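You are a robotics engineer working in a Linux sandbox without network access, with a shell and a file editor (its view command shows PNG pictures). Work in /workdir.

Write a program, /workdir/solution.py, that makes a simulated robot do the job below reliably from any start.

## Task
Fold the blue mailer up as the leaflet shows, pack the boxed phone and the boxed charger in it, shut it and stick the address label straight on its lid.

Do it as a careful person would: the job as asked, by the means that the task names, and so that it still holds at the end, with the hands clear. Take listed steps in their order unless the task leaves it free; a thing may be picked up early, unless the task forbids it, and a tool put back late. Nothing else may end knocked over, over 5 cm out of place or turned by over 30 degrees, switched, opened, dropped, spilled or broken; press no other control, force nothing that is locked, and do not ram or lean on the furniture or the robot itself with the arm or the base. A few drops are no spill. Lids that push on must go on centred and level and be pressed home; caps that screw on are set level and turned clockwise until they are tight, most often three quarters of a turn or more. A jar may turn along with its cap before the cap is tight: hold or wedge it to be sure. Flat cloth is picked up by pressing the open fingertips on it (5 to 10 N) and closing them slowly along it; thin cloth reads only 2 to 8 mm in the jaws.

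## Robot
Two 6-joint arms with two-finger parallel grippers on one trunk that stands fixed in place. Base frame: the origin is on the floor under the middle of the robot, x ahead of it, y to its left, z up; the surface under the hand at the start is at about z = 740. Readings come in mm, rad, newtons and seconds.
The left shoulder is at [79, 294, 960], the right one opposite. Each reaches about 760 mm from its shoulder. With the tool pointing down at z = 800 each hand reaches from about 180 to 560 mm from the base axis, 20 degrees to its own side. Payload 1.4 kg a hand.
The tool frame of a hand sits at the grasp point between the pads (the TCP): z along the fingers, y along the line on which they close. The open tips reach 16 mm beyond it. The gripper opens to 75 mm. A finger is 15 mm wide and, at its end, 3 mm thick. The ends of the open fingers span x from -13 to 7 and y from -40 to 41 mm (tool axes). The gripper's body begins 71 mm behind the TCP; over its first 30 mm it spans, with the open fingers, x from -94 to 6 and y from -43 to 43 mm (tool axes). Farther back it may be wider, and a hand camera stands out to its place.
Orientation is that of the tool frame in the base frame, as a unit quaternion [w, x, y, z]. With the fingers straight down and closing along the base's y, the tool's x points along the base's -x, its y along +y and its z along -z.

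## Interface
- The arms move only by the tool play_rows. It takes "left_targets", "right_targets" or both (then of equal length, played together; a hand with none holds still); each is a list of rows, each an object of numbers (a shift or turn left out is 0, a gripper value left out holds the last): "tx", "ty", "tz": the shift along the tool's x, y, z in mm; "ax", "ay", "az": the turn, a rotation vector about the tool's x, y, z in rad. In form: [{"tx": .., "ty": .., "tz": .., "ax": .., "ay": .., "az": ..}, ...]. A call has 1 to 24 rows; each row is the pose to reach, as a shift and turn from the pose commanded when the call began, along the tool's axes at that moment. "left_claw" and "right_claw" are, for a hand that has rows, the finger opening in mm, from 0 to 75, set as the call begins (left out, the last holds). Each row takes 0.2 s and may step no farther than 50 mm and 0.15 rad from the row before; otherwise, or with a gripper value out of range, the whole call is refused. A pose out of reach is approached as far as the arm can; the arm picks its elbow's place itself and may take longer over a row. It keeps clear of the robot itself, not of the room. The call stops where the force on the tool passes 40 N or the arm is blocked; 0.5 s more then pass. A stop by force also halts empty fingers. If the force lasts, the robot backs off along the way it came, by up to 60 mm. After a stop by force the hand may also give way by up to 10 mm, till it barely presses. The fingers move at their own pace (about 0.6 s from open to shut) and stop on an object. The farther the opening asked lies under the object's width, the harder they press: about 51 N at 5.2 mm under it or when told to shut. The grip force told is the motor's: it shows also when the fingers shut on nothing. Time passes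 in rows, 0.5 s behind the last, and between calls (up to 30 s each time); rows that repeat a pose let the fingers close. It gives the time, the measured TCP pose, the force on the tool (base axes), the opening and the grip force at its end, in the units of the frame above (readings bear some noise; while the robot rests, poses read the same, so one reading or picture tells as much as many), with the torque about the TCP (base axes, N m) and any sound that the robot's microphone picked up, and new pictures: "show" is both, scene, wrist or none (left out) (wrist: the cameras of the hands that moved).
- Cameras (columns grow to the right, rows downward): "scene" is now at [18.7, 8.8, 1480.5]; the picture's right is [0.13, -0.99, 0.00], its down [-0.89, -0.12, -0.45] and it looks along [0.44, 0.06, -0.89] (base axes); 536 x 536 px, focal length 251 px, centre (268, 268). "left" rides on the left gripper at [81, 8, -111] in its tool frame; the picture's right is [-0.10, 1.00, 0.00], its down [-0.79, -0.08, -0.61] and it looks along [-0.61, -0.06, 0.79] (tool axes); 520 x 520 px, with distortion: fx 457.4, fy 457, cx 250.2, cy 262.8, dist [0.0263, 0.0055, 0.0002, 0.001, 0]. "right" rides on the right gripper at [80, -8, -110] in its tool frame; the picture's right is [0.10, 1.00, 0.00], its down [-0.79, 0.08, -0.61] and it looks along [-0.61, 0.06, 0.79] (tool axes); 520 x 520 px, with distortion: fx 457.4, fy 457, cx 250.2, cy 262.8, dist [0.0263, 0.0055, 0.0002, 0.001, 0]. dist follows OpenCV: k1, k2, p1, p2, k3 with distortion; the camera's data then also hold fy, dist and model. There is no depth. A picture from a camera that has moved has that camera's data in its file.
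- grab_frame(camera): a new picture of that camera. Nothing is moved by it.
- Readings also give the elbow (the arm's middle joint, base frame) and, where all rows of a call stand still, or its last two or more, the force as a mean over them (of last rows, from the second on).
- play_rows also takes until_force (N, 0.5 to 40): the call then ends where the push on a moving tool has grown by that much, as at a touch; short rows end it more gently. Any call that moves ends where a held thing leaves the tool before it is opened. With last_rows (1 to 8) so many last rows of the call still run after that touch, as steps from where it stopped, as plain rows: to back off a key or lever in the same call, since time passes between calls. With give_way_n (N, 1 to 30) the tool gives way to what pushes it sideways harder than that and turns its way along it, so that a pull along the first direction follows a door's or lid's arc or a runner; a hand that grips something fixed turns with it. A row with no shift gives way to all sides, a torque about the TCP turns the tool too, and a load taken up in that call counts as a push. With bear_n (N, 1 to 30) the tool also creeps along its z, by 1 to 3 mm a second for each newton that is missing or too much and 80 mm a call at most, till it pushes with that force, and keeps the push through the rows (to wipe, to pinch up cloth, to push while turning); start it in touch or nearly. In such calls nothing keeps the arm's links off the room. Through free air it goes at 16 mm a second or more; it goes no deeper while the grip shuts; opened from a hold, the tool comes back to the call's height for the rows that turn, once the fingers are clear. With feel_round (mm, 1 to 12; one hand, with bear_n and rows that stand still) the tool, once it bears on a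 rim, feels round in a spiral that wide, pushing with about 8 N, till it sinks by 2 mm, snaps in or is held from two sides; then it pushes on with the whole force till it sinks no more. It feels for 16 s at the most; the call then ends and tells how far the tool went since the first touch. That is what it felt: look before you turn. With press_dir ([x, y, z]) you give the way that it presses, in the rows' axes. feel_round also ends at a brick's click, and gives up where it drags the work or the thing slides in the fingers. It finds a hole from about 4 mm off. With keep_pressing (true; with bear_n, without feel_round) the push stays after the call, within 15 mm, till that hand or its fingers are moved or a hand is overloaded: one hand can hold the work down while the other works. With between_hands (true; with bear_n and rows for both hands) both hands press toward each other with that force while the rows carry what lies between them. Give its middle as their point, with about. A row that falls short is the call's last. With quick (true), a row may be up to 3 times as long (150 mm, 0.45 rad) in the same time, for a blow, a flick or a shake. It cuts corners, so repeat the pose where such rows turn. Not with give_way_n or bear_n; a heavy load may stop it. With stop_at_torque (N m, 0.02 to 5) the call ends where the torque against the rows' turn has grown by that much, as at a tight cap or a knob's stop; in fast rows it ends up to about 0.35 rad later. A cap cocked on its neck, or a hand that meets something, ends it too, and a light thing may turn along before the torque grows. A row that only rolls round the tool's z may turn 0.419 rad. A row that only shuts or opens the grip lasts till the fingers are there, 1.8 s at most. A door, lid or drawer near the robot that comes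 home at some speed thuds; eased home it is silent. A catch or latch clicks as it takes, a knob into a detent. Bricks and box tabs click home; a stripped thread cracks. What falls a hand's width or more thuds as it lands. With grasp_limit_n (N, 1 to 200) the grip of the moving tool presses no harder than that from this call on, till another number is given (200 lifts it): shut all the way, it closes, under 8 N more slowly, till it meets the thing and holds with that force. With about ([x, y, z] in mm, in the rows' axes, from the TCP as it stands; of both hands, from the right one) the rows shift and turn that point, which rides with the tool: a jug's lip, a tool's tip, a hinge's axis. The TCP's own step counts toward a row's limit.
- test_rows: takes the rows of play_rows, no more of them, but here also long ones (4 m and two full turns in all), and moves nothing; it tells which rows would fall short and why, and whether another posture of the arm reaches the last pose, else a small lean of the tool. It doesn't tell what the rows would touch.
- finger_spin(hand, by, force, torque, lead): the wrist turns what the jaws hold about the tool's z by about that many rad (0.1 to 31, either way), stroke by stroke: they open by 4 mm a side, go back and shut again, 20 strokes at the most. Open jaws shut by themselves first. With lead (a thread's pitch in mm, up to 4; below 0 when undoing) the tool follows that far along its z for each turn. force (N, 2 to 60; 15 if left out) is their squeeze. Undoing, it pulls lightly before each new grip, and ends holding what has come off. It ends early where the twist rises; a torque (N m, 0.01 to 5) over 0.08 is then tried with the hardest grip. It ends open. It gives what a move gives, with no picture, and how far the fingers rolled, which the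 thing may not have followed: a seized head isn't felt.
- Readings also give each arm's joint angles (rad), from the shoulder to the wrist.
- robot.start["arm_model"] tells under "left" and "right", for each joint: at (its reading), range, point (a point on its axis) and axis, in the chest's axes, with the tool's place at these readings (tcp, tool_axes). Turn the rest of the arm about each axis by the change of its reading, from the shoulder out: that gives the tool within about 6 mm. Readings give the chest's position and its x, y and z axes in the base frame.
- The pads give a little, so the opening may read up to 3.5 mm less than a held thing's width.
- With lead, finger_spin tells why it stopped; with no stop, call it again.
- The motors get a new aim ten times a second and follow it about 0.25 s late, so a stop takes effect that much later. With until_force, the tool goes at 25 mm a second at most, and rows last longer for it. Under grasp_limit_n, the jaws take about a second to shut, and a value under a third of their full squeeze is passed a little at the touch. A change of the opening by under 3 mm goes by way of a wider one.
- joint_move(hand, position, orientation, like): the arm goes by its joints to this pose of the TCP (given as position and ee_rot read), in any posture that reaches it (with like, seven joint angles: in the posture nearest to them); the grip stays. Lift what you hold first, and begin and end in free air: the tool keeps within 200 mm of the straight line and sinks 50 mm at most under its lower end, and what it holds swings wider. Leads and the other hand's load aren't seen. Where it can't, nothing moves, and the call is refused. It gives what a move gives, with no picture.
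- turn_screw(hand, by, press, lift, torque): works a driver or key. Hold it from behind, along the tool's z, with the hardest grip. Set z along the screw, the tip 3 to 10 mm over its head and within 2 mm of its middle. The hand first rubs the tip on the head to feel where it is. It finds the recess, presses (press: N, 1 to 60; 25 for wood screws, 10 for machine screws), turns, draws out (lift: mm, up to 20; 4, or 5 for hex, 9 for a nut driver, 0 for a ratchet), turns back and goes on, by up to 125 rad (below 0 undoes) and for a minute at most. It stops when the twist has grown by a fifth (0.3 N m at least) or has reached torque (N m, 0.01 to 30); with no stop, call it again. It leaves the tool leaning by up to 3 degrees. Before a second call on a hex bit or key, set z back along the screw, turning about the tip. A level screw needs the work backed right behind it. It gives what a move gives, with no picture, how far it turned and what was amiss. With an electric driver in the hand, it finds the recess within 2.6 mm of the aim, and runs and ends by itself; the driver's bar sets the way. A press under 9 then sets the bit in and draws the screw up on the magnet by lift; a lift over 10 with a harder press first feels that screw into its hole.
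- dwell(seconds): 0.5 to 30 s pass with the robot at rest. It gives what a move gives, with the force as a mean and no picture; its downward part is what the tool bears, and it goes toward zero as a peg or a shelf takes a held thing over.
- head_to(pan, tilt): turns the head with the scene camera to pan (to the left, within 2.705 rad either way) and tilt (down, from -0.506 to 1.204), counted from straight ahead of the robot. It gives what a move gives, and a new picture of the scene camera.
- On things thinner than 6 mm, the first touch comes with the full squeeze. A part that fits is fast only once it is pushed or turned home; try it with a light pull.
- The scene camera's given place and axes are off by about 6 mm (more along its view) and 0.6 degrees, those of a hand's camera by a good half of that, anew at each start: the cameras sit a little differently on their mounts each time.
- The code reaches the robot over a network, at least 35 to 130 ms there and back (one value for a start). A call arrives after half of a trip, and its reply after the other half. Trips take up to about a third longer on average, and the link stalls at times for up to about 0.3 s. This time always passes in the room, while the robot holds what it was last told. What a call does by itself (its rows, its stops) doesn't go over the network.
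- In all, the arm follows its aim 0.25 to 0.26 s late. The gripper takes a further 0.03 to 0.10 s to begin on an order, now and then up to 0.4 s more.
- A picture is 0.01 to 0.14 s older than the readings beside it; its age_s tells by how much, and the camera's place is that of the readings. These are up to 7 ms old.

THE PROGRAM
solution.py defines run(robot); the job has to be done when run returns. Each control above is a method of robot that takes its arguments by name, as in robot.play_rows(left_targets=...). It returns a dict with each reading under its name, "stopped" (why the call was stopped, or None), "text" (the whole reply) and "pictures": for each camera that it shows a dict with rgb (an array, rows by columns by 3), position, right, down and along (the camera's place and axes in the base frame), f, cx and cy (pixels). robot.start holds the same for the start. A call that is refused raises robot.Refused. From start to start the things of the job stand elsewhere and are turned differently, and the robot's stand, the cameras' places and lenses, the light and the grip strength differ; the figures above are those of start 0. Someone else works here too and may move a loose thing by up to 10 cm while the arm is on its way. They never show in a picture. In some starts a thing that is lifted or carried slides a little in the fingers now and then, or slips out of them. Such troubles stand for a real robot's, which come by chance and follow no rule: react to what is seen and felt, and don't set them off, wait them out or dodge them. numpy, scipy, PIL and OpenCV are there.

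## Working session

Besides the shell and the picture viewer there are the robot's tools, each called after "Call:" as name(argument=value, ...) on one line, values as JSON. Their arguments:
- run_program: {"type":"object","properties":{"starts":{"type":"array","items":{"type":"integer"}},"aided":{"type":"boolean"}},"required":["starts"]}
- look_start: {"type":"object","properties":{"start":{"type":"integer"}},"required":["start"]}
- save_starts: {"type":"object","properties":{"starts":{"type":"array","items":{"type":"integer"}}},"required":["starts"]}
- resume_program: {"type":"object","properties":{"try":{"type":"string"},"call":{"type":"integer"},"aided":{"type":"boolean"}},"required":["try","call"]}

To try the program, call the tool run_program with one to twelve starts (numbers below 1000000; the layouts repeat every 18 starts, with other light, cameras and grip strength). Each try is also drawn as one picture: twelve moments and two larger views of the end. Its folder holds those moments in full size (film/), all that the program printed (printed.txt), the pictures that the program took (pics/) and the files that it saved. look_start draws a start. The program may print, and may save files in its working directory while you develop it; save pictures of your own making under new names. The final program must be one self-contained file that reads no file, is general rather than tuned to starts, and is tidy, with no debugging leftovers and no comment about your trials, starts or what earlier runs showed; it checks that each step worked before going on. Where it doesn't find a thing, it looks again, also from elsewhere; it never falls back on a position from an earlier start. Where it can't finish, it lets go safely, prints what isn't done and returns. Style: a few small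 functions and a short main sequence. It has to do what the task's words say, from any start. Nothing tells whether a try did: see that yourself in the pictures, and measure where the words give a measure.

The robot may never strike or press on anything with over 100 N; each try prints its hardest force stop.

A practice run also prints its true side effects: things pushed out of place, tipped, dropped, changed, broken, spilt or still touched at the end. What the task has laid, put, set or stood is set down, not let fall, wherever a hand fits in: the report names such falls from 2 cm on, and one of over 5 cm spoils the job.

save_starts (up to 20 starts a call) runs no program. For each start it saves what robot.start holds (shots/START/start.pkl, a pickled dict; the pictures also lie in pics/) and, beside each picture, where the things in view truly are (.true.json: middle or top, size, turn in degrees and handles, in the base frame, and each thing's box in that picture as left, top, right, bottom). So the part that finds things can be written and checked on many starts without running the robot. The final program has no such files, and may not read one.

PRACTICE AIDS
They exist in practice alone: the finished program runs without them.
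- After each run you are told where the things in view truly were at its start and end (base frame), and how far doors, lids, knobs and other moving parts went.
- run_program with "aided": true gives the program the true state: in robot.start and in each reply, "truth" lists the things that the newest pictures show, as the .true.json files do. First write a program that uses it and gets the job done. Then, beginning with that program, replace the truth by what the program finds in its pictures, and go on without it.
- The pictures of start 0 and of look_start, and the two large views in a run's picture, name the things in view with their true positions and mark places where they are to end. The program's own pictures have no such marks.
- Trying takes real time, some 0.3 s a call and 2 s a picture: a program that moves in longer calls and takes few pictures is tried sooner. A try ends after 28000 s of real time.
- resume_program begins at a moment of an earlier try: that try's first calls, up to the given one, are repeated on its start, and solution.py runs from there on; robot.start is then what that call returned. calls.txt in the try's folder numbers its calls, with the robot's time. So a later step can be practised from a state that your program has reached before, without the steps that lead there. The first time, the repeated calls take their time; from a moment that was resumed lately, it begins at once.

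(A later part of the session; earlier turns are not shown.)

```bash
cd /workdir && cat dev/exp.py dev/box.py && wc dev/*.py
```

```text
import pickle, cv2, os
from ctl import *
from box import *
import geo
np.set_printoptions(precision=1,suppress=True,linewidth=220)
AB={'front wall':'F','back wall':'B','lid':'Lid','tuck flap':'Tk','left front ear':'lfe','right front ear':'rfe','left back ear':'lbe','right back ear':'rbe','left outer wall':'lo','left wall top':'lt','left inner wall':'li','right outer wall':'ro','right wall top':'rt','right inner wall':'ri','left lid wing':'lw','right lid wing':'rw'}
KEY={'front wall':'front','back wall':'back','lid':'lid','tuck flap':'tuck',**{f'{h} {a}':(b,s) for h,s in SIDE.items() for a,b in (('front ear','front ear'),('back ear','back ear'),('outer wall','outer'),('wall top','top'),('inner wall','inner'),('lid wing','wing'))}}
FINE=[]; QUIET=[]
class Spy:
    def __init__(s,robot,n=0): s.r=robot; s.n=n; s.start=robot.start; s.Refused=robot.Refused; s.pics=[]; s.last=robot.start; s.tag=''; s.rec=[]
    def __getattr__(s,name):
        def f(**kw):
            r=getattr(s.r,name)(**kw); s.n+=1
            extra=[l for l in r['text'].split('\n') if not l.startswith(('left_','right_','chest','head','clock','taken','stops so')) and 'joints allow' not in l]
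            if extra: print('   !',s.n,extra)
            for c,p in (r.get('pictures') or {}).items():
                s.pics.append((s.n,c,s.tag,p))
            s.last=r
            return r
        return f
def truth(r): return {t['name']:t for t in r.get('truth',[])}
def angles(r):
    T=truth(r); o=' '.join(f"{a}={T['blue mailer '+n]['now']:.{int(a in FINE)}f}" for n,a in AB.items() if 'blue mailer '+n in T and a not in QUIET and abs(T['blue mailer '+n]['now'])>1.5)
    if 'blue mailer' in T: m=T['blue mailer']; o=f"M{[int(v) for v in m['centre']]} {m['yaw']+90:.0f} t{m['tilt']:.0f} "+o
    return o
class X(Rig):
    def play(s,aims,**o):
        q0={h:a.q for h,a in s.arms.items()}; a0={h:ik(h,a.aim) for h,a in s.arms.items()}
        Rig.play(s,aims,**o)
        with open('servo.pkl','ab') as f:
            for h in aims:
                a=s.arms[h]; pickle.dump(dict(h=h,n=s.robot.n,q0=q0[h],path=[a0[h]]+[ik(h,T) for T in aims[h]],q=a.q,way=a.way,wrench=a.wrench,goal=a.goal_q,F=s.reply[h+'_contact_force'],tq=s.reply[h+'_ft_torque']),f)
    def setup(s,start):
        E,s.M=pickle.load(open('/workdir/dev/cal.pkl','rb'))[start]
        for h,a in s.arms.items(): a.err=E[h]; a.goal=a.pose
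    def rep(s,tag,hands=('left','right')):
        o=f'{s.robot.n:3d} {tag:10s}'
        for h in hands:
            a=s.arms[h]; p=apply(inv(s.M)@a.pose,[0,0,16]); g=apply(inv(s.M)@a.goal,[0,0,16])
            o+=f' {h[0]} {p} e{p-g} f{s.M[:3,:3].T@a.push()} w{a.width:.0f} r{np.linalg.norm(s.reply[h+"_contact_force"]):.0f}'
        print(o,'|',angles(s.robot.last),s.check())
    def check(s):
        A=s.known(); L,R=[s.arms[h] for h in SIDE]; d=geo.dist(geo.parts('left',L.pose,L.width),geo.parts('right',R.pose,R.width))[0]
        o=[f'{d[1]}~{d[2]}:{d[0]:.0f}'] if d[0]<20 else []
        return ' '.join(o+[t for h in SIDE for t in geo.touching(h,s.arms[h].pose,s.arms[h].width,s.M,A)])
    def known(s):
        s.A=getattr(s,'A',{})
        for n,t in truth(s.robot.last).items():
            if 'now' in t and n[12:] in KEY: s.A[KEY[n[12:]]]=t['now']
        return s.A
    def go(s,left=None,right=None,fl=None,fr=None,cl=None,cr=None,tag=None,**kw):
        """poses: T, (T,f) or lists of these, in the mailer frame; fl/fr ramp over plain T's"""
        P={}
        for h,T,f in (('left',left,fl),('right',right,fr)):
            if T is None: continue
            T=T if isinstance(T,list) else [T]; six=lambda f:np.resize(np.r_[(np.array(f,float).reshape(-1,3)@s.M[:3,:3].T).ravel(),0,0,0],6)
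            f0=s.arms[h].wrench; f1=six(f if f is not None else [0,0,0])
            P[h]=[(s.M@t[0],six(t[1])) if isinstance(t,tuple) else (s.M@t,f1) for i,t in enumerate(T)]
            m=min(margin(h,t[0]) for t in P[h])
            if m<.05: print('MARGIN',tag,h,m)
        s.robot.tag=tag or ''
        s.move(P,claw={h:c for h,c in (('left',cl),('right',cr)) if c is not None},**kw)
        if tag: s.rep(tag,list(P))
    def two(s,sd,a=None,b=None,ca=None,cb=None,**kw):
        """a: poses of the hand on side sd, written as for the left; b: the other hand"""
        if sd>0: s.go(left=a,right=b,cl=ca,cr=cb,**kw)
        else: s.go(right=mirror(a),left=mirror(b),cr=ca,cl=cb,**kw)
    def snap(s,*cams,tag=''):
        s.robot.tag=tag
        for c in cams:
            r=s.robot.grab_frame(camera=c); print('    snap',s.robot.n,c,tag,angles(r))
    def keep(s,name):
        rob=s.robot; s.robot=None; s.n=rob.n; rep=s.reply; s.reply=None
        pickle.dump(s,open(f'state_{name}.pkl','wb')); s.robot=rob; s.reply=rep; print('KEEP',name,rob.n)
    @staticmethod
    def load(robot,path):
        s=pickle.load(open('/workdir/runs/'+path,'rb')); s.robot=Spy(robot,s.n); s.reply=robot.start; return s
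    def sheet(s,cols=4,size=390):
        ims=[]
        for n,c,tag,p in s.robot.pics:
            im=p['rgb'][:,:,::-1]
            if c=='scene':
                from vis0 import project,cam_frame
                u=project(p,cam_frame(p),s.M[:3,3]+[20,0,30]).astype(int); im=im[max(0,u[1]-90):u[1]+90,max(0,u[0]-90):u[0]+90]
            else: im=im[::-1,::-1]
            im=cv2.resize((255*(im/255.)**.7).astype(np.uint8),(size,size),interpolation=cv2.INTER_CUBIC if c=='scene' else cv2.INTER_AREA)
            cv2.putText(im,f'{n} {c} {tag}',(4,18),0,.6,(0,255,255),2); ims.append(im)
        while len(ims)%cols: ims.append(ims[0]*0)
        for k in range(0,len(ims),cols*3):
            part=ims[k:k+cols*3]
            cv2.imwrite(f'/workdir/v/s{k//(cols*3)}.png',np.vstack([np.hstack(part[i:i+cols]) for i in range(0,len(part),cols)]))

import sys
sys.stdout=open('log.txt','w',buffering=1)
def tip(x,h): return apply(inv(x.M)@x.arms[h].pose,[0,0,16])
def frc(x,h): return x.M[:3,:3].T@x.arms[h].push()
def one(x,h,T,f=None,c=None,**kw): x.go(**{h:T,'f'+h[0]:f,'c'+h[0]:c},**kw)
def catch(x,h,edge,inward,R,N=4):
    """tip on the table, against the edge; returns the tip's place"""
    edge,inward=np.array(edge,float),np.array(inward,float); Z=np.array([0,0,1.])
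    one(x,h,at(edge-10*inward+10*Z,R),step=15,settle=1)
    one(x,h,at(edge-9*inward+1*Z,R),[0,0,-1.5],step=3,tag='down')
    z0=tip(x,h)[2]
    one(x,h,at(edge-2*inward+z0*Z,R),2*inward-1*Z,step=3,tag='in')
    one(x,h,at(edge-2*inward+z0*Z,R),N*inward-2.*Z,step=3,tag='in')
    return tip(x,h)
def arc(hinge,out,a,r,off=0.):
    """point at angle a (deg) round a hinge, r along the panel, off on its outer side"""
    a=np.radians(a); out=np.array(out,float); Z=np.array([0,0,1.])
    return np.array(hinge,float)+r*(np.cos(a)*out+np.sin(a)*Z)+off*(np.sin(a)*out-np.cos(a)*Z)

def wr(*pairs):
    """wrench about the tip centre from (offset, force) pairs"""
    return np.r_[sum(np.array(f,float) for o,f in pairs),sum(np.cross(o,f) for o,f in pairs)]
Z=np.array([0,0,1.])
def unit(a): return np.array([np.cos(np.radians(a)),np.sin(np.radians(a)),0])
def turn(axis,a): return Rot.from_rotvec(np.array(axis,float)*np.radians(a)).as_matrix()
def side(R,d):
    """+1 if the +y finger lies toward d"""
    return np.sign(R[:,1]@d)
def pin(x,h,p,R,f=(0,0,-17),c=0,finger=0,high=60):
    p=np.array(p,float)
    one(x,h,at(p+high*Z,R,finger),c=c)
    one(x,h,at(p+8*Z,R,finger),step=15,settle=1)
    one(x,h,at(p-2*Z,R,finger),step=4)
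    one(x,h,at(p,R,finger),f,tag='pin')
def unpin(x,h,*path,**kw):
    g=inv(x.M)@x.arms[h].goal
    one(x,h,g); one(x,h,[frame(p=12*Z)@g,*path],**kw)
def pry(x,h,edge,out,yaw,top=32,N=17,L=8,sq=20):
    out=np.array(out,float); axis=np.cross(out,Z); p=np.array(edge,float)-70.5*out+3*Z
    R=lambda a:turn(axis,a)@lean(yaw); sg=side(R(0),-out)
    def F(a,l):
        j=R(a)[:,1]*sg*34
        return wr((j,[0,0,-N-l]),(-j,turn(axis,a)@[0,0,l]))
    pin(x,h,p,R(-3.5),F(0,-6),75,sg*37.5)
    one(x,h,at(p,R(-3.5),sg*34),F(0,-6),0,grasp_limit_n=sq,hold=6,tag='close')
    w=x.arms[h].width; p[:2]=apply(inv(x.M)@x.arms[h].pose,[0,sg*w/2,16])[:2]
    one(x,h,[at(p,R(a),sg*w/2) for a in (3,12)],F(12,L),step=6,tag='crack')
    w=x.arms[h].width; p[:2]=apply(inv(x.M)@x.arms[h].pose,[0,sg*w/2,16])[:2]
    one(x,h,at(p,R(top),sg*w/2),F(top,L*.8),step=6,tag='pried')
    one(x,h,at(p,R(top),sg*w/2),None,75)
    one(x,h,[at(p+12*Z+6*out,R(top),sg*37),at(p+70*Z,R(10),sg*37)],tag='off',grasp_limit_n=200)
def tilt(yaw,ax,ay): return rx(np.radians(-ay))@ry(np.radians(ax))@lean(yaw)
def locate(x):
    """update the mailer frame from truth (rounded to 1 mm / 1 deg; the yaw from the hinge points)"""
    r=x.robot.grab_frame(camera='scene'); T=truth(r); x.known(); m=T['blue mailer']
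    P,Q=[(0,0)],[m['centre'][:2]]
    for n,p in (('front wall',(-51.6,0)),('back wall',(51.6,0)),('left outer wall',(0,93.2)),('right outer wall',(0,-93.2))):
        if 'blue mailer '+n in T: P.append(p); Q.append(T['blue mailer '+n]['pivot'][:2])
    P,Q=np.array(P,float),np.array(Q,float); a=np.radians(m['yaw']+90)
    H=(P-P.mean(0)).T@(Q-Q.mean(0))
    if len(P)>3: a=np.arctan2(H[0,1]-H[1,0],H[0,0]+H[1,1])
    x.M=frame(rz(a),[*(Q.mean(0)-rz(a)[:2,:2]@P.mean(0)),740]); print('    located',x.robot.n,x.M[:2,3],round(np.degrees(a),1),angles(r))
def park(x,*hands):
    for h in hands:
        g=inv(x.M)@x.arms[h].goal; up=frame(p=max(0,110-g[2,3])*Z)@g
        one(x,h,[up,inv(x.M)@at([330,x.M[1,3]+SIDE[h]*270,890],lean(0,0,10))],step=40)
def drag(x,h,to,yaw=0):
    R=lean(90*-SIDE[h]); pin(x,h,[-10,0,3],R,(0,0,-16),75); M=frame(rz(np.radians(yaw)),[*to,740]); D=inv(x.M)@M
    f=D[:3,3]/(np.linalg.norm(D[:3,3])+3)*5.5
    one(x,h,D@at([-10,0,3],R),f+[0,0,-16],step=8,tag='drag'); unpin(x,h)

FLIP=np.diag([1.,-1,1,1])
def mirror(w):
    if w is None: return None
    if isinstance(w,list): return [mirror(t) for t in w]
    if isinstance(w,tuple): return (FLIP@w[0]@FLIP,np.resize(np.r_[w[1],0,0,0],6)*[1,-1,1,-1,1,-1])
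    return FLIP@w@FLIP
HAND={1:'left',-1:'right'}
def here(x,sd,other=False):
    """the goal of the hand on side sd (or of the other), in the left convention"""
    g=inv(x.M)@x.arms[HAND[-sd if other else sd]].goal
    return g if sd>0 else mirror(g)
def up(T,z): return frame(p=z*Z)@T
def pin2(x,sd,p,R,N=18,high=70,other=True,c=0):
    p=np.array(p,float); k='b' if other else 'a'; go=lambda w,**kw:x.two(sd,**{k:w},**kw)
    g=here(x,sd,other)
    go([up(g,max(0,high+30-g[2,3])),at(p+high*Z,R)],**{'c'+k:c},step=35)
    go(at(p+8*Z,R),step=15,settle=1)
    go([(at(p-1*Z,R),[0,0,0]),(at(p,R),[0,0,-N])],step=4,tag='pin')
def pry2(x,sd,edge,out,yaw,span=59,gape=75,top=32,N=19,O=7,L=8,sq=20,st=0,show='none'):
    out=np.array(out,float); axis=np.cross(out,Z); p=np.array(edge,float)-(gape-4.5)*out+3*Z; h=HAND[sd]
    go=lambda w,c=None,**kw:x.two(sd,w,ca=c,show=show if kw.get('tag') else 'none',**kw)
    R=lambda a:turn(axis,a)@lean(yaw)@ry(np.radians(st)); sg=side(R(0),-out)
    def F(a,l,n=N):
        j=R(a)[:,1]*sg*(span/2+2)
        return wr((j,[0,0,-n-l]),(-j,turn(axis,a)@[0,0,l]))
    def inner():
        T=inv(x.M)@x.arms[h].pose; T=T if sd>0 else mirror(T); w=x.arms[h].width
        return np.r_[apply(T,[0,sg*w/2,16])[:2],3],sg*w/2
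    g=here(x,sd); T=at(p,R(-3.5),sg*gape/2)
    go([up(g,max(0,100-g[2,3])),up(T,60)],gape,step=35)
    go(up(T,7),step=15,settle=1)
    go([(up(T,-2),[0,0,0]),(T,F(0,-O))],step=4)
    go((at(np.array(edge)-span*out+3*Z,R(-3.5),sg*span/2),F(0,-O)),span-16,grasp_limit_n=sq,hold=7,tag='close')
    p,f=inner()
    go([(at(p,R(1),f),F(0,1,N-2)),(at(p,R(14),f),F(14,L,N-4))],step=4,tag='crack')
    p,f=inner()
    if x.arms[h].width<span-10:
        go(at(p,R(14),f),gape,hold=1); go([at(p+5*Z,R(24),sg*35),at(p+70*Z,R(0),sg*37)]); return False
    go((at(p,R(top),f),F(top,L*.8,N-6)),step=6,tag='pried')
    go(at(p,R(top),f),75)
    go([at(p+12*Z+6*out,R(top),sg*37),at(p+70*Z,R(min(top,20)),sg*37)],tag='off',grasp_limit_n=200)
    return True
from kin import *

UP = np.array([0, 0, 1.])
# panel: parent, a point on its crease, the way it runs from there, its outline on the flat blank
PANELS = {'base': (None, (0, 0), (1, 0), [(-51.6, -93.2), (51.6, -93.2), (51.6, 93.2), (-51.6, 93.2)]),
          'front': ('base', (-51.6, 0), (-1, 0), [(-51.6, -90), (-51.6, 90), (-114.6, 90), (-114.6, -90)]),
          'back': ('base', (51.6, 0), (1, 0), [(51.6, -90), (114.2, -90), (114.2, 90), (51.6, 90)]),
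          'lid': ('back', (114.2, 0), (1, 0), [(114.2, -82.5), (215, -82.5), (215, 82.5), (114.2, 82.5)]),
          'tuck': ('lid', (215, 0), (1, 0), [(215, -77.3), (251, -77.3), (261, -74.3), (268, -67.3), (271, -57),
                                             (271, 57), (268, 67.3), (261, 74.3), (251, 77.3), (215, 77.3)])}
for s in (1, -1):
    for name, parent, y, outline in (
            ('front ear', 'front', 90, [(-112.8, 90), (-55, 90), (-54.5, 132), (-58, 137), (-98, 137), (-111.5, 112)]),
            ('back ear', 'back', 90, [(55, 90), (112.8, 90), (111.5, 112), (98, 137), (58, 137), (54.5, 132)]),
            ('wing', 'lid', 82.5, [(116, 82.5), (207.2, 82.5), (188.3, 136), (158, 136), (139.5, 124), (127.3, 110.5), (120.3, 97)]),
            ('outer', 'base', 93.2, [(-51.6, 93.2), (51.6, 93.2), (53, 156.3), (-53, 156.3)]),
            ('top', ('outer', s), 156.3, [(-48.4, 156.3), (48.4, 156.3), (48.2, 163), (-48.2, 163)]),
            ('inner', ('top', s), 163, [(-48.2, 163), (48.2, 163), (46, 223.3), (-46, 223.3)])):
        PANELS[name, s] = (parent, (0, y * s), (0, s), [(a, b * s) for a, b in outline][::s])


def folded(angles):
    """The frame that carries each panel's points from the flat blank to where they are at these angles (degrees)."""
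    frames = {None: np.eye(4)}
    for name, (parent, point, out, _) in PANELS.items():
        R = Rot.from_rotvec(np.cross([*out, 0], UP) * np.radians(angles.get(name, 0))).as_matrix()
        pivot = np.array([*point, 1.5])
        frames[name] = frames[parent] @ frame(R, pivot - R @ pivot)
    return frames
   29   285  2049 dev/box.py
   26   102  1492 dev/clr.py
   19    90   951 dev/clr2.py
  144   941  6880 dev/ctl.py
   33   129  2524 dev/errm.py
  205   779 11929 dev/exp.py
   35   103  1549 dev/fitfk.py
   48   165  2804 dev/geo.py
  107   567  3273 dev/kin.py
   23    86  1468 dev/lay.py
   24    75  1597 dev/mkcal.py
   47   169  2997 dev/opt.py
   35   165  2196 dev/plan.py
   26   120  1444 dev/raw.py
   33   110  1530 dev/servo.py
   19    93  1589 dev/srch.py
  405  1059 30807 dev/st.py
   22    59  1551 dev/sweep_back.py
    9    27   494 dev/t.py
   11    48   978 dev/t2.py
   75   217  4999 dev/tmpl.py
   15    32   816 dev/vis0.py
 1390  5421 85917 total
```

```bash
cd /workdir && sed -n 1,215p dev/st.py
```

```text
from exp import *
X_=np.array([1.,0,0]); Y_=np.array([0,1.,0]); O3=np.zeros(3)
class H:
    """one hand, seen in the left convention for side sd; other=True: the far hand"""
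    def __init__(s,x,sd,other=False): s.x,s.sd,s.other=x,sd,other; s.name=HAND[-sd if other else sd]
    @property
    def arm(s): return s.x.arms[s.name]
    def conv(s,T): T=inv(s.x.M)@T; return T if s.sd>0 else mirror(T)
    @property
    def pose(s): return s.conv(s.arm.pose)
    @property
    def goal(s): return s.conv(s.arm.goal)
    @property
    def tip(s): return apply(s.pose,[0,0,16])
    def go(s,w,c=None,**kw):
        s.x.two(s.sd,**({'b':w,'cb':c} if s.other else {'a':w,'ca':c}),**kw)
    def over(s,T,c=None,high=70,z=100):
        g=s.goal; s.go([up(g,max(0,z-g[2,3])),up(T,high)],c,step=35)
    def land(s,T,F,tol=1.5,tries=3,tag='land'):
        F=np.array(F,float); off=O3
        s.go(up(T,25),step=20); 
        for k in range(tries):
            A=frame(p=off)@T
            s.go(up(A,5),step=7,settle=1)
            s.go([(up(A,-1),F*0),(up(A,-1),F*.15),(up(A,-1),F*.15),(A,F*.4),(A,F)],step=3)
            e=(s.tip-apply(T,[0,0,16]))*[1,1,0]
            if np.linalg.norm(e)<tol or k==tries-1: break
            print('    land miss',e); s.go([A,up(A,12)],step=6)
        s.x.rep(tag,[s.name])
    def lift(s,*path,**kw): g=s.goal; s.go([g,up(g,12),*path],**kw)
    def park(s):
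        g=s.goal; P=s.conv(at([330,s.x.M[1,3]+SIDE[s.name]*270,890],lean(0,0,10)))
        s.go([up(g,max(0,110-g[2,3])),P],step=40)
def pry3(h,edge,out,yaw,span=59,gape=75,top=32,N=19,O=7,L=8,sq=20,st=0):
    out=np.array(out,float); axis=np.cross(out,Z); p=np.array(edge,float)-(gape-4.5)*out+3*Z; go=h.go
    R=lambda a:turn(axis,a)@lean(yaw)@ry(np.radians(st)); sg=side(R(0),-out)
    def F(a,l,n=N):
        j=R(a)[:,1]*sg*(span/2+2)
        return wr((j,[0,0,-n-l]),(-j,turn(axis,a)@[0,0,l]))
    def inner():
        w=h.arm.width; return np.r_[apply(h.pose,[0,sg*w/2,16])[:2],3],sg*w/2
    T=at(p,R(-3.5),sg*gape/2)
    h.over(T,gape); h.land(T,F(0,-O),tol=2)
    go((at(np.array(edge)-span*out+3*Z,R(-3.5),sg*span/2),F(0,-O)),span-16,grasp_limit_n=sq,hold=7,tag='close')
    p,f=inner()
    go([(at(p,R(1),f),F(0,1,N-2)),(at(p,R(14),f),F(14,L,N-4))],step=4,tag='crack')
    p,f=inner()
    if h.arm.width<span-10:
        go(at(p,R(14),f),gape,hold=1); go([at(p+5*Z,R(24),sg*35),at(p+70*Z,R(0),sg*37)]); return False
    go((at(p,R(top),f),F(top,L*.8,N-6)),step=6,tag='pried')
    go(at(p+2*Z,R(top),f)); go([at(p+8*Z,R(top),sg*35),at(p+70*Z,R(min(top,20)),sg*35)],70,step=12,tag='off',grasp_limit_n=200)
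    return True
def table(keys,a,*rows): return [np.interp(a,keys,r) for r in rows]
BT=np.array([[12,178,54,20,0,-20,45,.1,0,.2],[28,178,46,20,0,-18,58,.8,0,.7],[45,178,44,15,0,-8,58,1,0,.5],[65,178,46,10,0,0,52,1,0,.2],[88,170,45,7,10,5,42,1,.5,0],
    [105,145,30,6,55,14,28,1,1,0],[120,90,20,5,70,18,20,1,1.5,0],[135,58,20,5,70,12,15,1,1.5,0],[150,50,20,4,70,5,10,1,1,0],[176,50,20,3,70,0,10,1,0,0]])
def BW(a,f=1.):
    r,y,off,yaw,ax,ay,g,along,fy=table(BT[:,0],a,*BT[:,1:].T)
    return (at(arc([51.6,y,1.5],X_,a,r,off),tilt(yaw,ax,ay)),f*(arc(O3,X_,a,-along,-400/r*g)-Y_*fy))
def back_sweep(x,sd):
    w,h=H(x,sd),H(x,sd,True)
    R=lambda a:tilt(90,0,-15)@rx(0) if a==0 else ry(np.radians(a))@tilt(90,0,-15); g=side(R(0),X_)*37.5; j=37*X_
    T=at([-99,0,3],R(-14),-g); h.over(T,75); h.go(up(T,25),settle=1); h.go([T,(T,wr((-j,[0,0,-7])))],step=5,tag='rock')
    out=at(arc([51.6,105,1.5],X_,12,180,28),tilt(0,-25,30))
    w.over(out,0); w.go(out,settle=1); w.go(BW(12,0),step=12,tag='under')
    T=at([-25,0,3],R(6),g); h.go([(at([-99,0,3],R(-4),-g),wr((-j,[0,0,-7]),(j,[0,0,-2]))),(T,wr((j,[0,0,-22])))],step=3,tag='pin'); locate(x)
    w.go([BW(a) for a in (28,45)],step=12,tag='B45')
    w.go([BW(a) for a in (65,88)],step=12,tag='B88',show='scene')
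    w.go([BW(65,.4),BW(45,0),BW(35,0)],step=15,tag='rest')
    T=at([0,-205,3],tilt(90,0,-30)); h.lift(frame(p=[-20,-20,50])@h.goal,frame(p=[-90,0,80])@T,up(T,70),step=30); locate(x); h.go(up(T,60),70); h.land(T,wr((12*X_,[0,0,-22])),tol=3); x.keep('stage2')
def beside(b):
    T=frame(p=[0,62,0])@BW(b)[0]; return T
def back_sweep2(x,sd,b0):
    w,h=H(x,sd),H(x,sd,True)
    A=beside(b0-6); w.over(frame(p=[-40,20,20])@A,0,high=70,z=130); w.go([up(A,40),A],step=20); w.go(BW(b0-6,0),step=15,tag='under')
    w.go([BW(a) for a in (45,65,88) if a>b0],step=12,tag='B88'); w.go([BW(105),BW(115)],step=12,tag='B115',show='scene')
    w.go([BW(120,.7),(BW(135)[0],[-1.5,0,-2.5])],step=7,tag='B135')
    for F in ([-3,0,-7],[-5,0,-14],[-5.5,0,-19]):
        w.go((at(w.tip,w.goal[:3,:3]),F),step=7,tag='press')
    x.snap('scene'); w.go(w.pose,tag='unload')
    w.go([BW(135,0),BW(120,0),BW(105,0),BW(88,0),frame(p=[25,0,0])@BW(88,0)[0],frame(p=[25,60,0])@BW(88,0)[0],at([30,170,190],tilt(-50,-15,25))],step=20,tag='back'); w.park()
    h.lift(up(h.goal,70)); h.park(); locate(x)
def carry(x,h,p,R,to,yaw=0,N=9,w=60):
    T=at(p,R); h.over(T,w); h.go(up(T,8),step=12,settle=1); h.go([up(T,-1),(T,[0,0,-N])],step=4)
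    D=h.conv(frame(rz(np.radians(yaw)),[*to,740])); d=apply(D,p)-p; f=d/(np.linalg.norm(d)+3)*.4*N-N*Z; G=D@T
    h.go([(blend(T,G,.1),f),(G,f)],step=10,tag='carry'); e=(apply(G,[0,0,16])-h.tip)*[1,1,0]
    h.go((frame(p=e)@G,f),step=4,tag='carry'); h.go([h.pose,up(h.pose,15)])
FT=np.array([[10,-115,20,3,-75,-28,10,5,-.5],[20,-112,20,13,-75,-28,10,5.3,1],[40,-101.5,22,32,-75,-30,14,4.6,.3],[60,-85,28,45,-65,-30,20,3.5,-.3],[75,-71,35,48,-50,-30,25,3,-.7],[90,-56,42,47,-35,-30,30,2.5,-1],[115,-35,52,45,-10,-30,36,2,-2],[135,-18,60,38,5,-28,38,1,-3]])
def FW(a,f=1.):
    x,y,z,yaw,ax,ay,fx,fz=table(FT[:,0],a,*FT[:,1:].T)
    return (at([x,y,z],tilt(yaw,ax,ay)),f*np.array([fx,0,fz]))
def front_sweep(x,sd):
    w,h=H(x,sd),H(x,sd,True)
    T=at([22,-14,3],tilt(100,-6,-24)); h.over(frame(p=[-40,0,0])@T,0); h.go([frame(p=[-25,0,25])@T,up(T,8)],step=12,settle=1); h.go([up(T,-1),(T,[0,0,-20])],step=4,tag='pin')
    A=frame(p=[-10,0,2])@FW(10)[0]; w.over(frame(p=[0,30,0])@A,0,high=50); w.go(A,step=15,settle=1)
    def both(A,**kw): x.two(sd,A,[(T,[-.7*a[1][0],0,-20]) for a in A],**kw)
    both([FW(10,.2),FW(10)],step=4,tag='F10'); both([FW(20)],step=3,tag='F20'); both([FW(40)],step=4,tag='F40')
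    both([FW(60)],step=5,tag='F60'); both([FW(75),FW(90)],step=7,tag='F90')
    both([FW(115),FW(135)],step=7,tag='F135')
    for F in ([3,0,-7],[5,0,-14],[5.5,0,-17]):
        w.go((at(w.tip,w.goal[:3,:3]),F),step=7,tag='press')
    w.go([w.pose,FW(115,0),FW(90,0),frame(p=[-25,0,0])@FW(90)[0]],step=12,tag='back'); w.park()
    h.lift(frame(p=[-15,-20,80])@T); h.park(); locate(x)

def back_ear_path(wall=86,top=158,z=13):
    P=[]
    for e in (-32,-15,10,35,60,85,110,130,145,top):
        a=np.radians(e); d=np.array([-np.sin(a),np.cos(a),0]); n=np.array([-np.cos(a),-np.sin(a),0])
        yaw,ax,ay=table([10,45,90,125,155],e,[10,5,15,38,35],[12,5,-15,-25,-31],[44,46,44,42,44]); f=np.interp(e,[-15,10,60,165],[0,1.5,1.5,1.2])
        P.append((at(np.array([52.5,90,z])+32*d-7*n,tilt(yaw,ax,ay)),f*n))
    return P
def back_ear(x,sd):
    w=H(x,sd); P=back_ear_path(); A=P[0][0]
    w.go([up(w.goal,max(0,70-w.goal[2,3])),frame(p=[-20,55,70])@A,frame(p=[0,35,12])@A],0,step=30); w.go(A,step=12,settle=1)
    w.go(P[1:6],step=8,tag='e85'); w.go(P[6:],step=6,tag='e158')
    G=P[-1][0]; w.go([G,frame(p=[-25,-3,8])@G,frame(p=[-45,20,40])@G,frame(p=[-45,70,80])@G],step=20,tag='off')
def front_ear_path(gape=62):
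    P=[]
    for a,b,ay,fx,fy in ((-82,124,25,0,0),(-60,126,25,1,0),(-38,122,25,1.5,-.5),(-25,112,28,1,-1.2),(-21,97,32,0,-1.5),(-22,80,32,0,-1.2),(-23,64,32,0,-.5)):
        R=tilt(-90,0,ay); P.append((at([a,b,23],R,side(R,X_)*gape/2),np.array([fx,fy,0])))
    return P
def front_ear(x,sd):
    w=H(x,sd); P=front_ear_path(); A=P[0][0]
    w.over(frame(p=[0,25,0])@A,62,high=65,z=90); w.go(A,step=15,settle=1)
    w.go(P[1:5],step=8,tag='e90'); w.go(P[5:],step=6,tag='e130')
    G=at([-50,64,23],tilt(-90,0,32)); w.go(G,0,step=4,hold=9,grasp_limit_n=25,tag='squeeze')
    G=frame(p=[14,0,0])@G; w.go(G,44,hold=2,grasp_limit_n=200); w.go([up(G,60),frame(p=[0,90,80])@G],step=20,tag='off',show='scene')
def hold(h,p=(0,-45,3),R=tilt(90,-3,-20),N=20,w=0):
    T=at(p,R); h.over(frame(p=[-15,0,0])@T,w,high=80); h.go(up(T,8),step=12,settle=1); h.go([up(T,-1),(T,[0,0,-N])],step=4,tag='pin')
def unhold(h): g=h.goal; h.lift(frame(p=[-12,-20,80])@g); h.park()
def nudge(x,sd):
    w=H(x,sd); R=tilt(-60,-20,25); P=lambda a,y,z:at([a,y,z],R)
    w.go([P(0,170,190),P(130,130,200),P(135,55,195)],0,step=30); w.go([P(46,55,190)],step=15,tag='nudge'); w.go([P(90,55,195),P(90,130,205),P(0,170,190)],step=25,tag='nudged',show='scene')

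def corner(p,R,f=0.): return at(np.array(p,float)-6*R[:,0],R,f)
def fork(x,w,a0,y=10,r0=10,t0=-3,st=30,sq=25,top=36):
    hinge=np.array([-51.6,y,1.5]); R=lambda t:turn(Y_,t)@tilt(-90,0,st); sg=side(R(0),X_); M=np.array([0,0,0,0,200.,0])
    inner=arc(hinge,-X_,a0,r0,-1.5); E=arc(hinge,-X_,a0,63,1.5); w0=inner[0]-E[0]+8
    T=corner(inner,R(t0),sg*w0/2); w.over(T,w0); w.go(up(T,8),step=12,settle=1); w.go([up(T,-1),(T,[0,0,-5])],step=4,tag='land')
    d=E[2]-2-(inner[2]+w0*np.sin(np.radians(t0)))
    def P(a):
        e=arc(hinge,-X_,a,63,1.5); t=t0*(90-a)/(90-a0); b=np.radians(a-t); gap=min(w0-8,(d*np.cos(b)+3)/np.sin(b))
        return (corner(e-turn(Y_,t)@Z*d,R(t),-sg*gap/2),M+[0,0,-5,0,0,0])
    w.go((P(a0)[0],[0,0,-6]),0,grasp_limit_n=sq,hold=5,tag='close')
    w.go([P(a) for a in (35,45)],step=5,tag='F45'); w.go([P(a) for a in (60,75,90)],step=6,tag='F90')
    r=63-d; Q=lambda t:(corner(arc(hinge,-X_,90+t,r),R(t)),M+[0,0,-6,0,0,0])
    w.go([Q(t) for t in (10,20,top)],0,grasp_limit_n=50,step=8,tag='turn')
    return r,R,sg
def overfold(x,w,r,R,sg,top=36):
    p=w.tip; w.go((at(p,R(top-8),-sg*12),[4,0,-4.5]),25,step=6,hold=2,tag='open')
    p=apply(w.pose,[0,-sg*12,16]); w.go((at(p,R(5),-sg*12),[4,0,-6]),step=8,tag='upright')
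    for F in ([5,0,-9],[6,0,-14],[6.5,0,-18]):
        w.go((at(w.tip,w.goal[:3,:3]),F),step=7,tag='press')
    g=w.pose; w.go([g,frame(p=[-14,0,14])@g,frame(p=[-38,0,24])@g,frame(p=[-62,0,28])@g,frame(p=[-58,0,90])@g],step=12,tag='back',grasp_limit_n=200)

HOLD=((-12,-40,4),tilt(0,-20,-10))
def pin_base(h,N=20):
    T=at(*HOLD); h.over(frame(p=[-28,0,0])@T,0,high=85); h.go(up(T,8),step=15,settle=1); h.go([up(T,-1),(T,[0,0,-N])],step=4,tag='pin')
def unpin_base(h): g=h.goal; h.lift(frame(p=[-28,-5,85])@g); h.park()
def lift_path(x0=-16):
    P=[]
    for a in (7,15,25,35,45,55,65,75,85,92):
        h,ax,rad,tan=table([7,45,65,92],a,[12,12,15,26],[-12,-25,-25,-25],[4,2.5,1,0],[.8,1.2,1.2,1.2])
        P.append((at(arc([x0,93.2,1.5],Y_,a,128.5)+[0,3.5,-h],tilt(0,ax,10)),arc(O3,Y_,a,-rad,-tan)))
    return P
def side_wall(x,sd,x0=-16):
    w=H(x,sd); P=lift_path(x0); A=frame(p=[0,8,0])@P[0][0]
    w.go([up(A,45)],0,step=25); w.go(A,step=12,settle=1)
    w.go([(P[0][0],P[0][1]*[1,1,0])],step=3,tag='edge')
    w.go(P[:5],step=10,tag='a45'); w.go(P[5:],step=12,tag='a90')
    Q=lambda y,z,ay,f,g=60:(at([x0,y,z],tilt(0,-25,ay),-g/2),[0,*f])
    w.go(Q(70,100,15,(-1.5,-.7)),60,step=8,hold=2,tag='open')
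    w.go([Q(58,88,15,(-1.5,-1.5)),Q(51,70,15,(-1,-2.3))],step=8,tag='flat')
    w.go([Q(50,50,10,(0,-2.3)),Q(52,32,5,(.5,-2))],step=8,tag='down')
    G=at([x0,90,28],tilt(0,-25,0)); w.go(G,0,step=3,hold=6,grasp_limit_n=30,tag='pinch',show='both')
    w.go(G,30,hold=2,grasp_limit_n=200,tag='loose'); w.go([frame(p=[-25,0,60])@G,frame(p=[-25,70,80])@G],step=20,tag='off',show='scene')

def back_ear_path():
    P=[]
    for e in (-32,-15,10,35,60,85,110,130,145,160):
        a=np.radians(e); d=np.array([-np.sin(a),np.cos(a),0]); n=np.array([-np.cos(a),-np.sin(a),0])
        yaw,ax,ay=table([10,45,90,125,155],e,[10,5,15,38,35],[12,5,-15,-25,-31],[44,46,44,42,44]); f=np.interp(e,[-15,10,60,165],[0,1.5,1.5,1.5])
        back,z=table([-15,10,60,110,160],e,[4,0,0,2,11],[15,15,18,22,22])
        P.append((at(np.array([52.5+back,90,z])+32*d-7*n,tilt(yaw,ax,ay)),f*n))
    return P
def nudge(x,sd):
    w=H(x,sd); R=tilt(0,0,15); P=lambda a,y,z=118:at([a,y,z],R)
    w.go([P(0,185),P(120,162),P(125,124)],0,step=30); w.go([(P(56,122),[-1.5,0,0])],step=12,tag='nudge'); w.go([P(70,124),P(70,175),P(20,200,100)],step=25,tag='nudged')
def chain_edge(a,h,ax,rad,tan,x0,ay=10):
    return (at(arc([x0,93.2,1.5],Y_,a,129.5)+[0,3.5,-h],tilt(0,ax,ay)),arc(O3,Y_,a,-rad,-tan))
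def crack_side(x,sd,x0=-20):
    w=H(x,sd); A=at([x0,235,0],tilt(0,0,5)); E=lambda a,rad,tan:chain_edge(a,1.5,0,rad,tan,x0,5)
    w.go([up(A,50)],0,step=30); w.go(up(A,6),step=12,settle=1)
    w.go([(up(A,-1),[0,0,-1.5]),(E(0,0,0)[0],[0,-2,-2]),(E(0,0,0)[0],[0,-6,-2])],step=3,tag='edge')
    w.go([E(3,6,.8),E(10,6,1.2),E(20,6,1.2)],step=5,tag='a20'); w.go([E(32,5,1.2),E(44,5,1.2)],step=8,tag='a44')
    w.go([E(32,2,.5),E(22,1,.3),E(12,0,0),frame(p=[0,16,0])@E(12,0,0)[0]],step=12,tag='rest')
def side_wall(x,sd,x0=-16):
    w=H(x,sd); P=[chain_edge(a,*table([7,45,65,92],a,[13,13,15,26],[-8,-25,-25,-25],[4,2.5,1,0],[.8,1.2,1.2,1.2]),x0) for a in (7,15,25,35,45,55,65,75,85,92)]
    w.go(frame(p=[0,10,0])@P[0][0],0,step=12,settle=1)
    w.go([(P[0][0],P[0][1]*[1,1,0])],step=3,tag='edge')
    w.go(P[:5],step=10,tag='a45'); w.go(P[5:],step=12,tag='a90')
    Q=lambda y,z,ay,f,g=60:(at([x0,y,z],tilt(0,-25,ay),-g/2),[0,*f])
    w.go(Q(70,100,15,(-1.5,-.7)),60,step=8,hold=2,tag='open')
    w.go([Q(58,88,15,(-1.5,-1.5)),Q(51,70,15,(-1,-2.3))],step=8,tag='flat')
    w.go([Q(50,50,10,(0,-2.3)),Q(52,32,5,(.5,-2))],step=8,tag='down')
    G=at([x0,90,28],tilt(0,-25,0))
    w.go(at([x0,84,30],tilt(0,-25,0)),24,step=4,hold=1,grasp_limit_n=200,tag='w24')
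def seat(x,sd,x0=-16):
    w=H(x,sd); G=lambda z:at([x0,90,z],tilt(0,-25,0))
    w.go(G(30),7.5,step=4,hold=3,tag='shut')
    for k in range(3):
        grip=x.reply[w.name+'_finger_force']; print('grip',grip,w.arm.width)
        w.go([(G(30),[0,0,-min(1.2*grip+2,29)]),(G(24),[0,0,-min(1.2*grip+2,29)])],step=3,hold=2,tag='drag'); ok='click' in x.reply['text']
        w.go(w.pose); ok|='click' in x.reply['text']
        if ok: break
        w.go(G(30),14,hold=2); w.go(G(30),0,hold=6,grasp_limit_n=18,tag='again')
```

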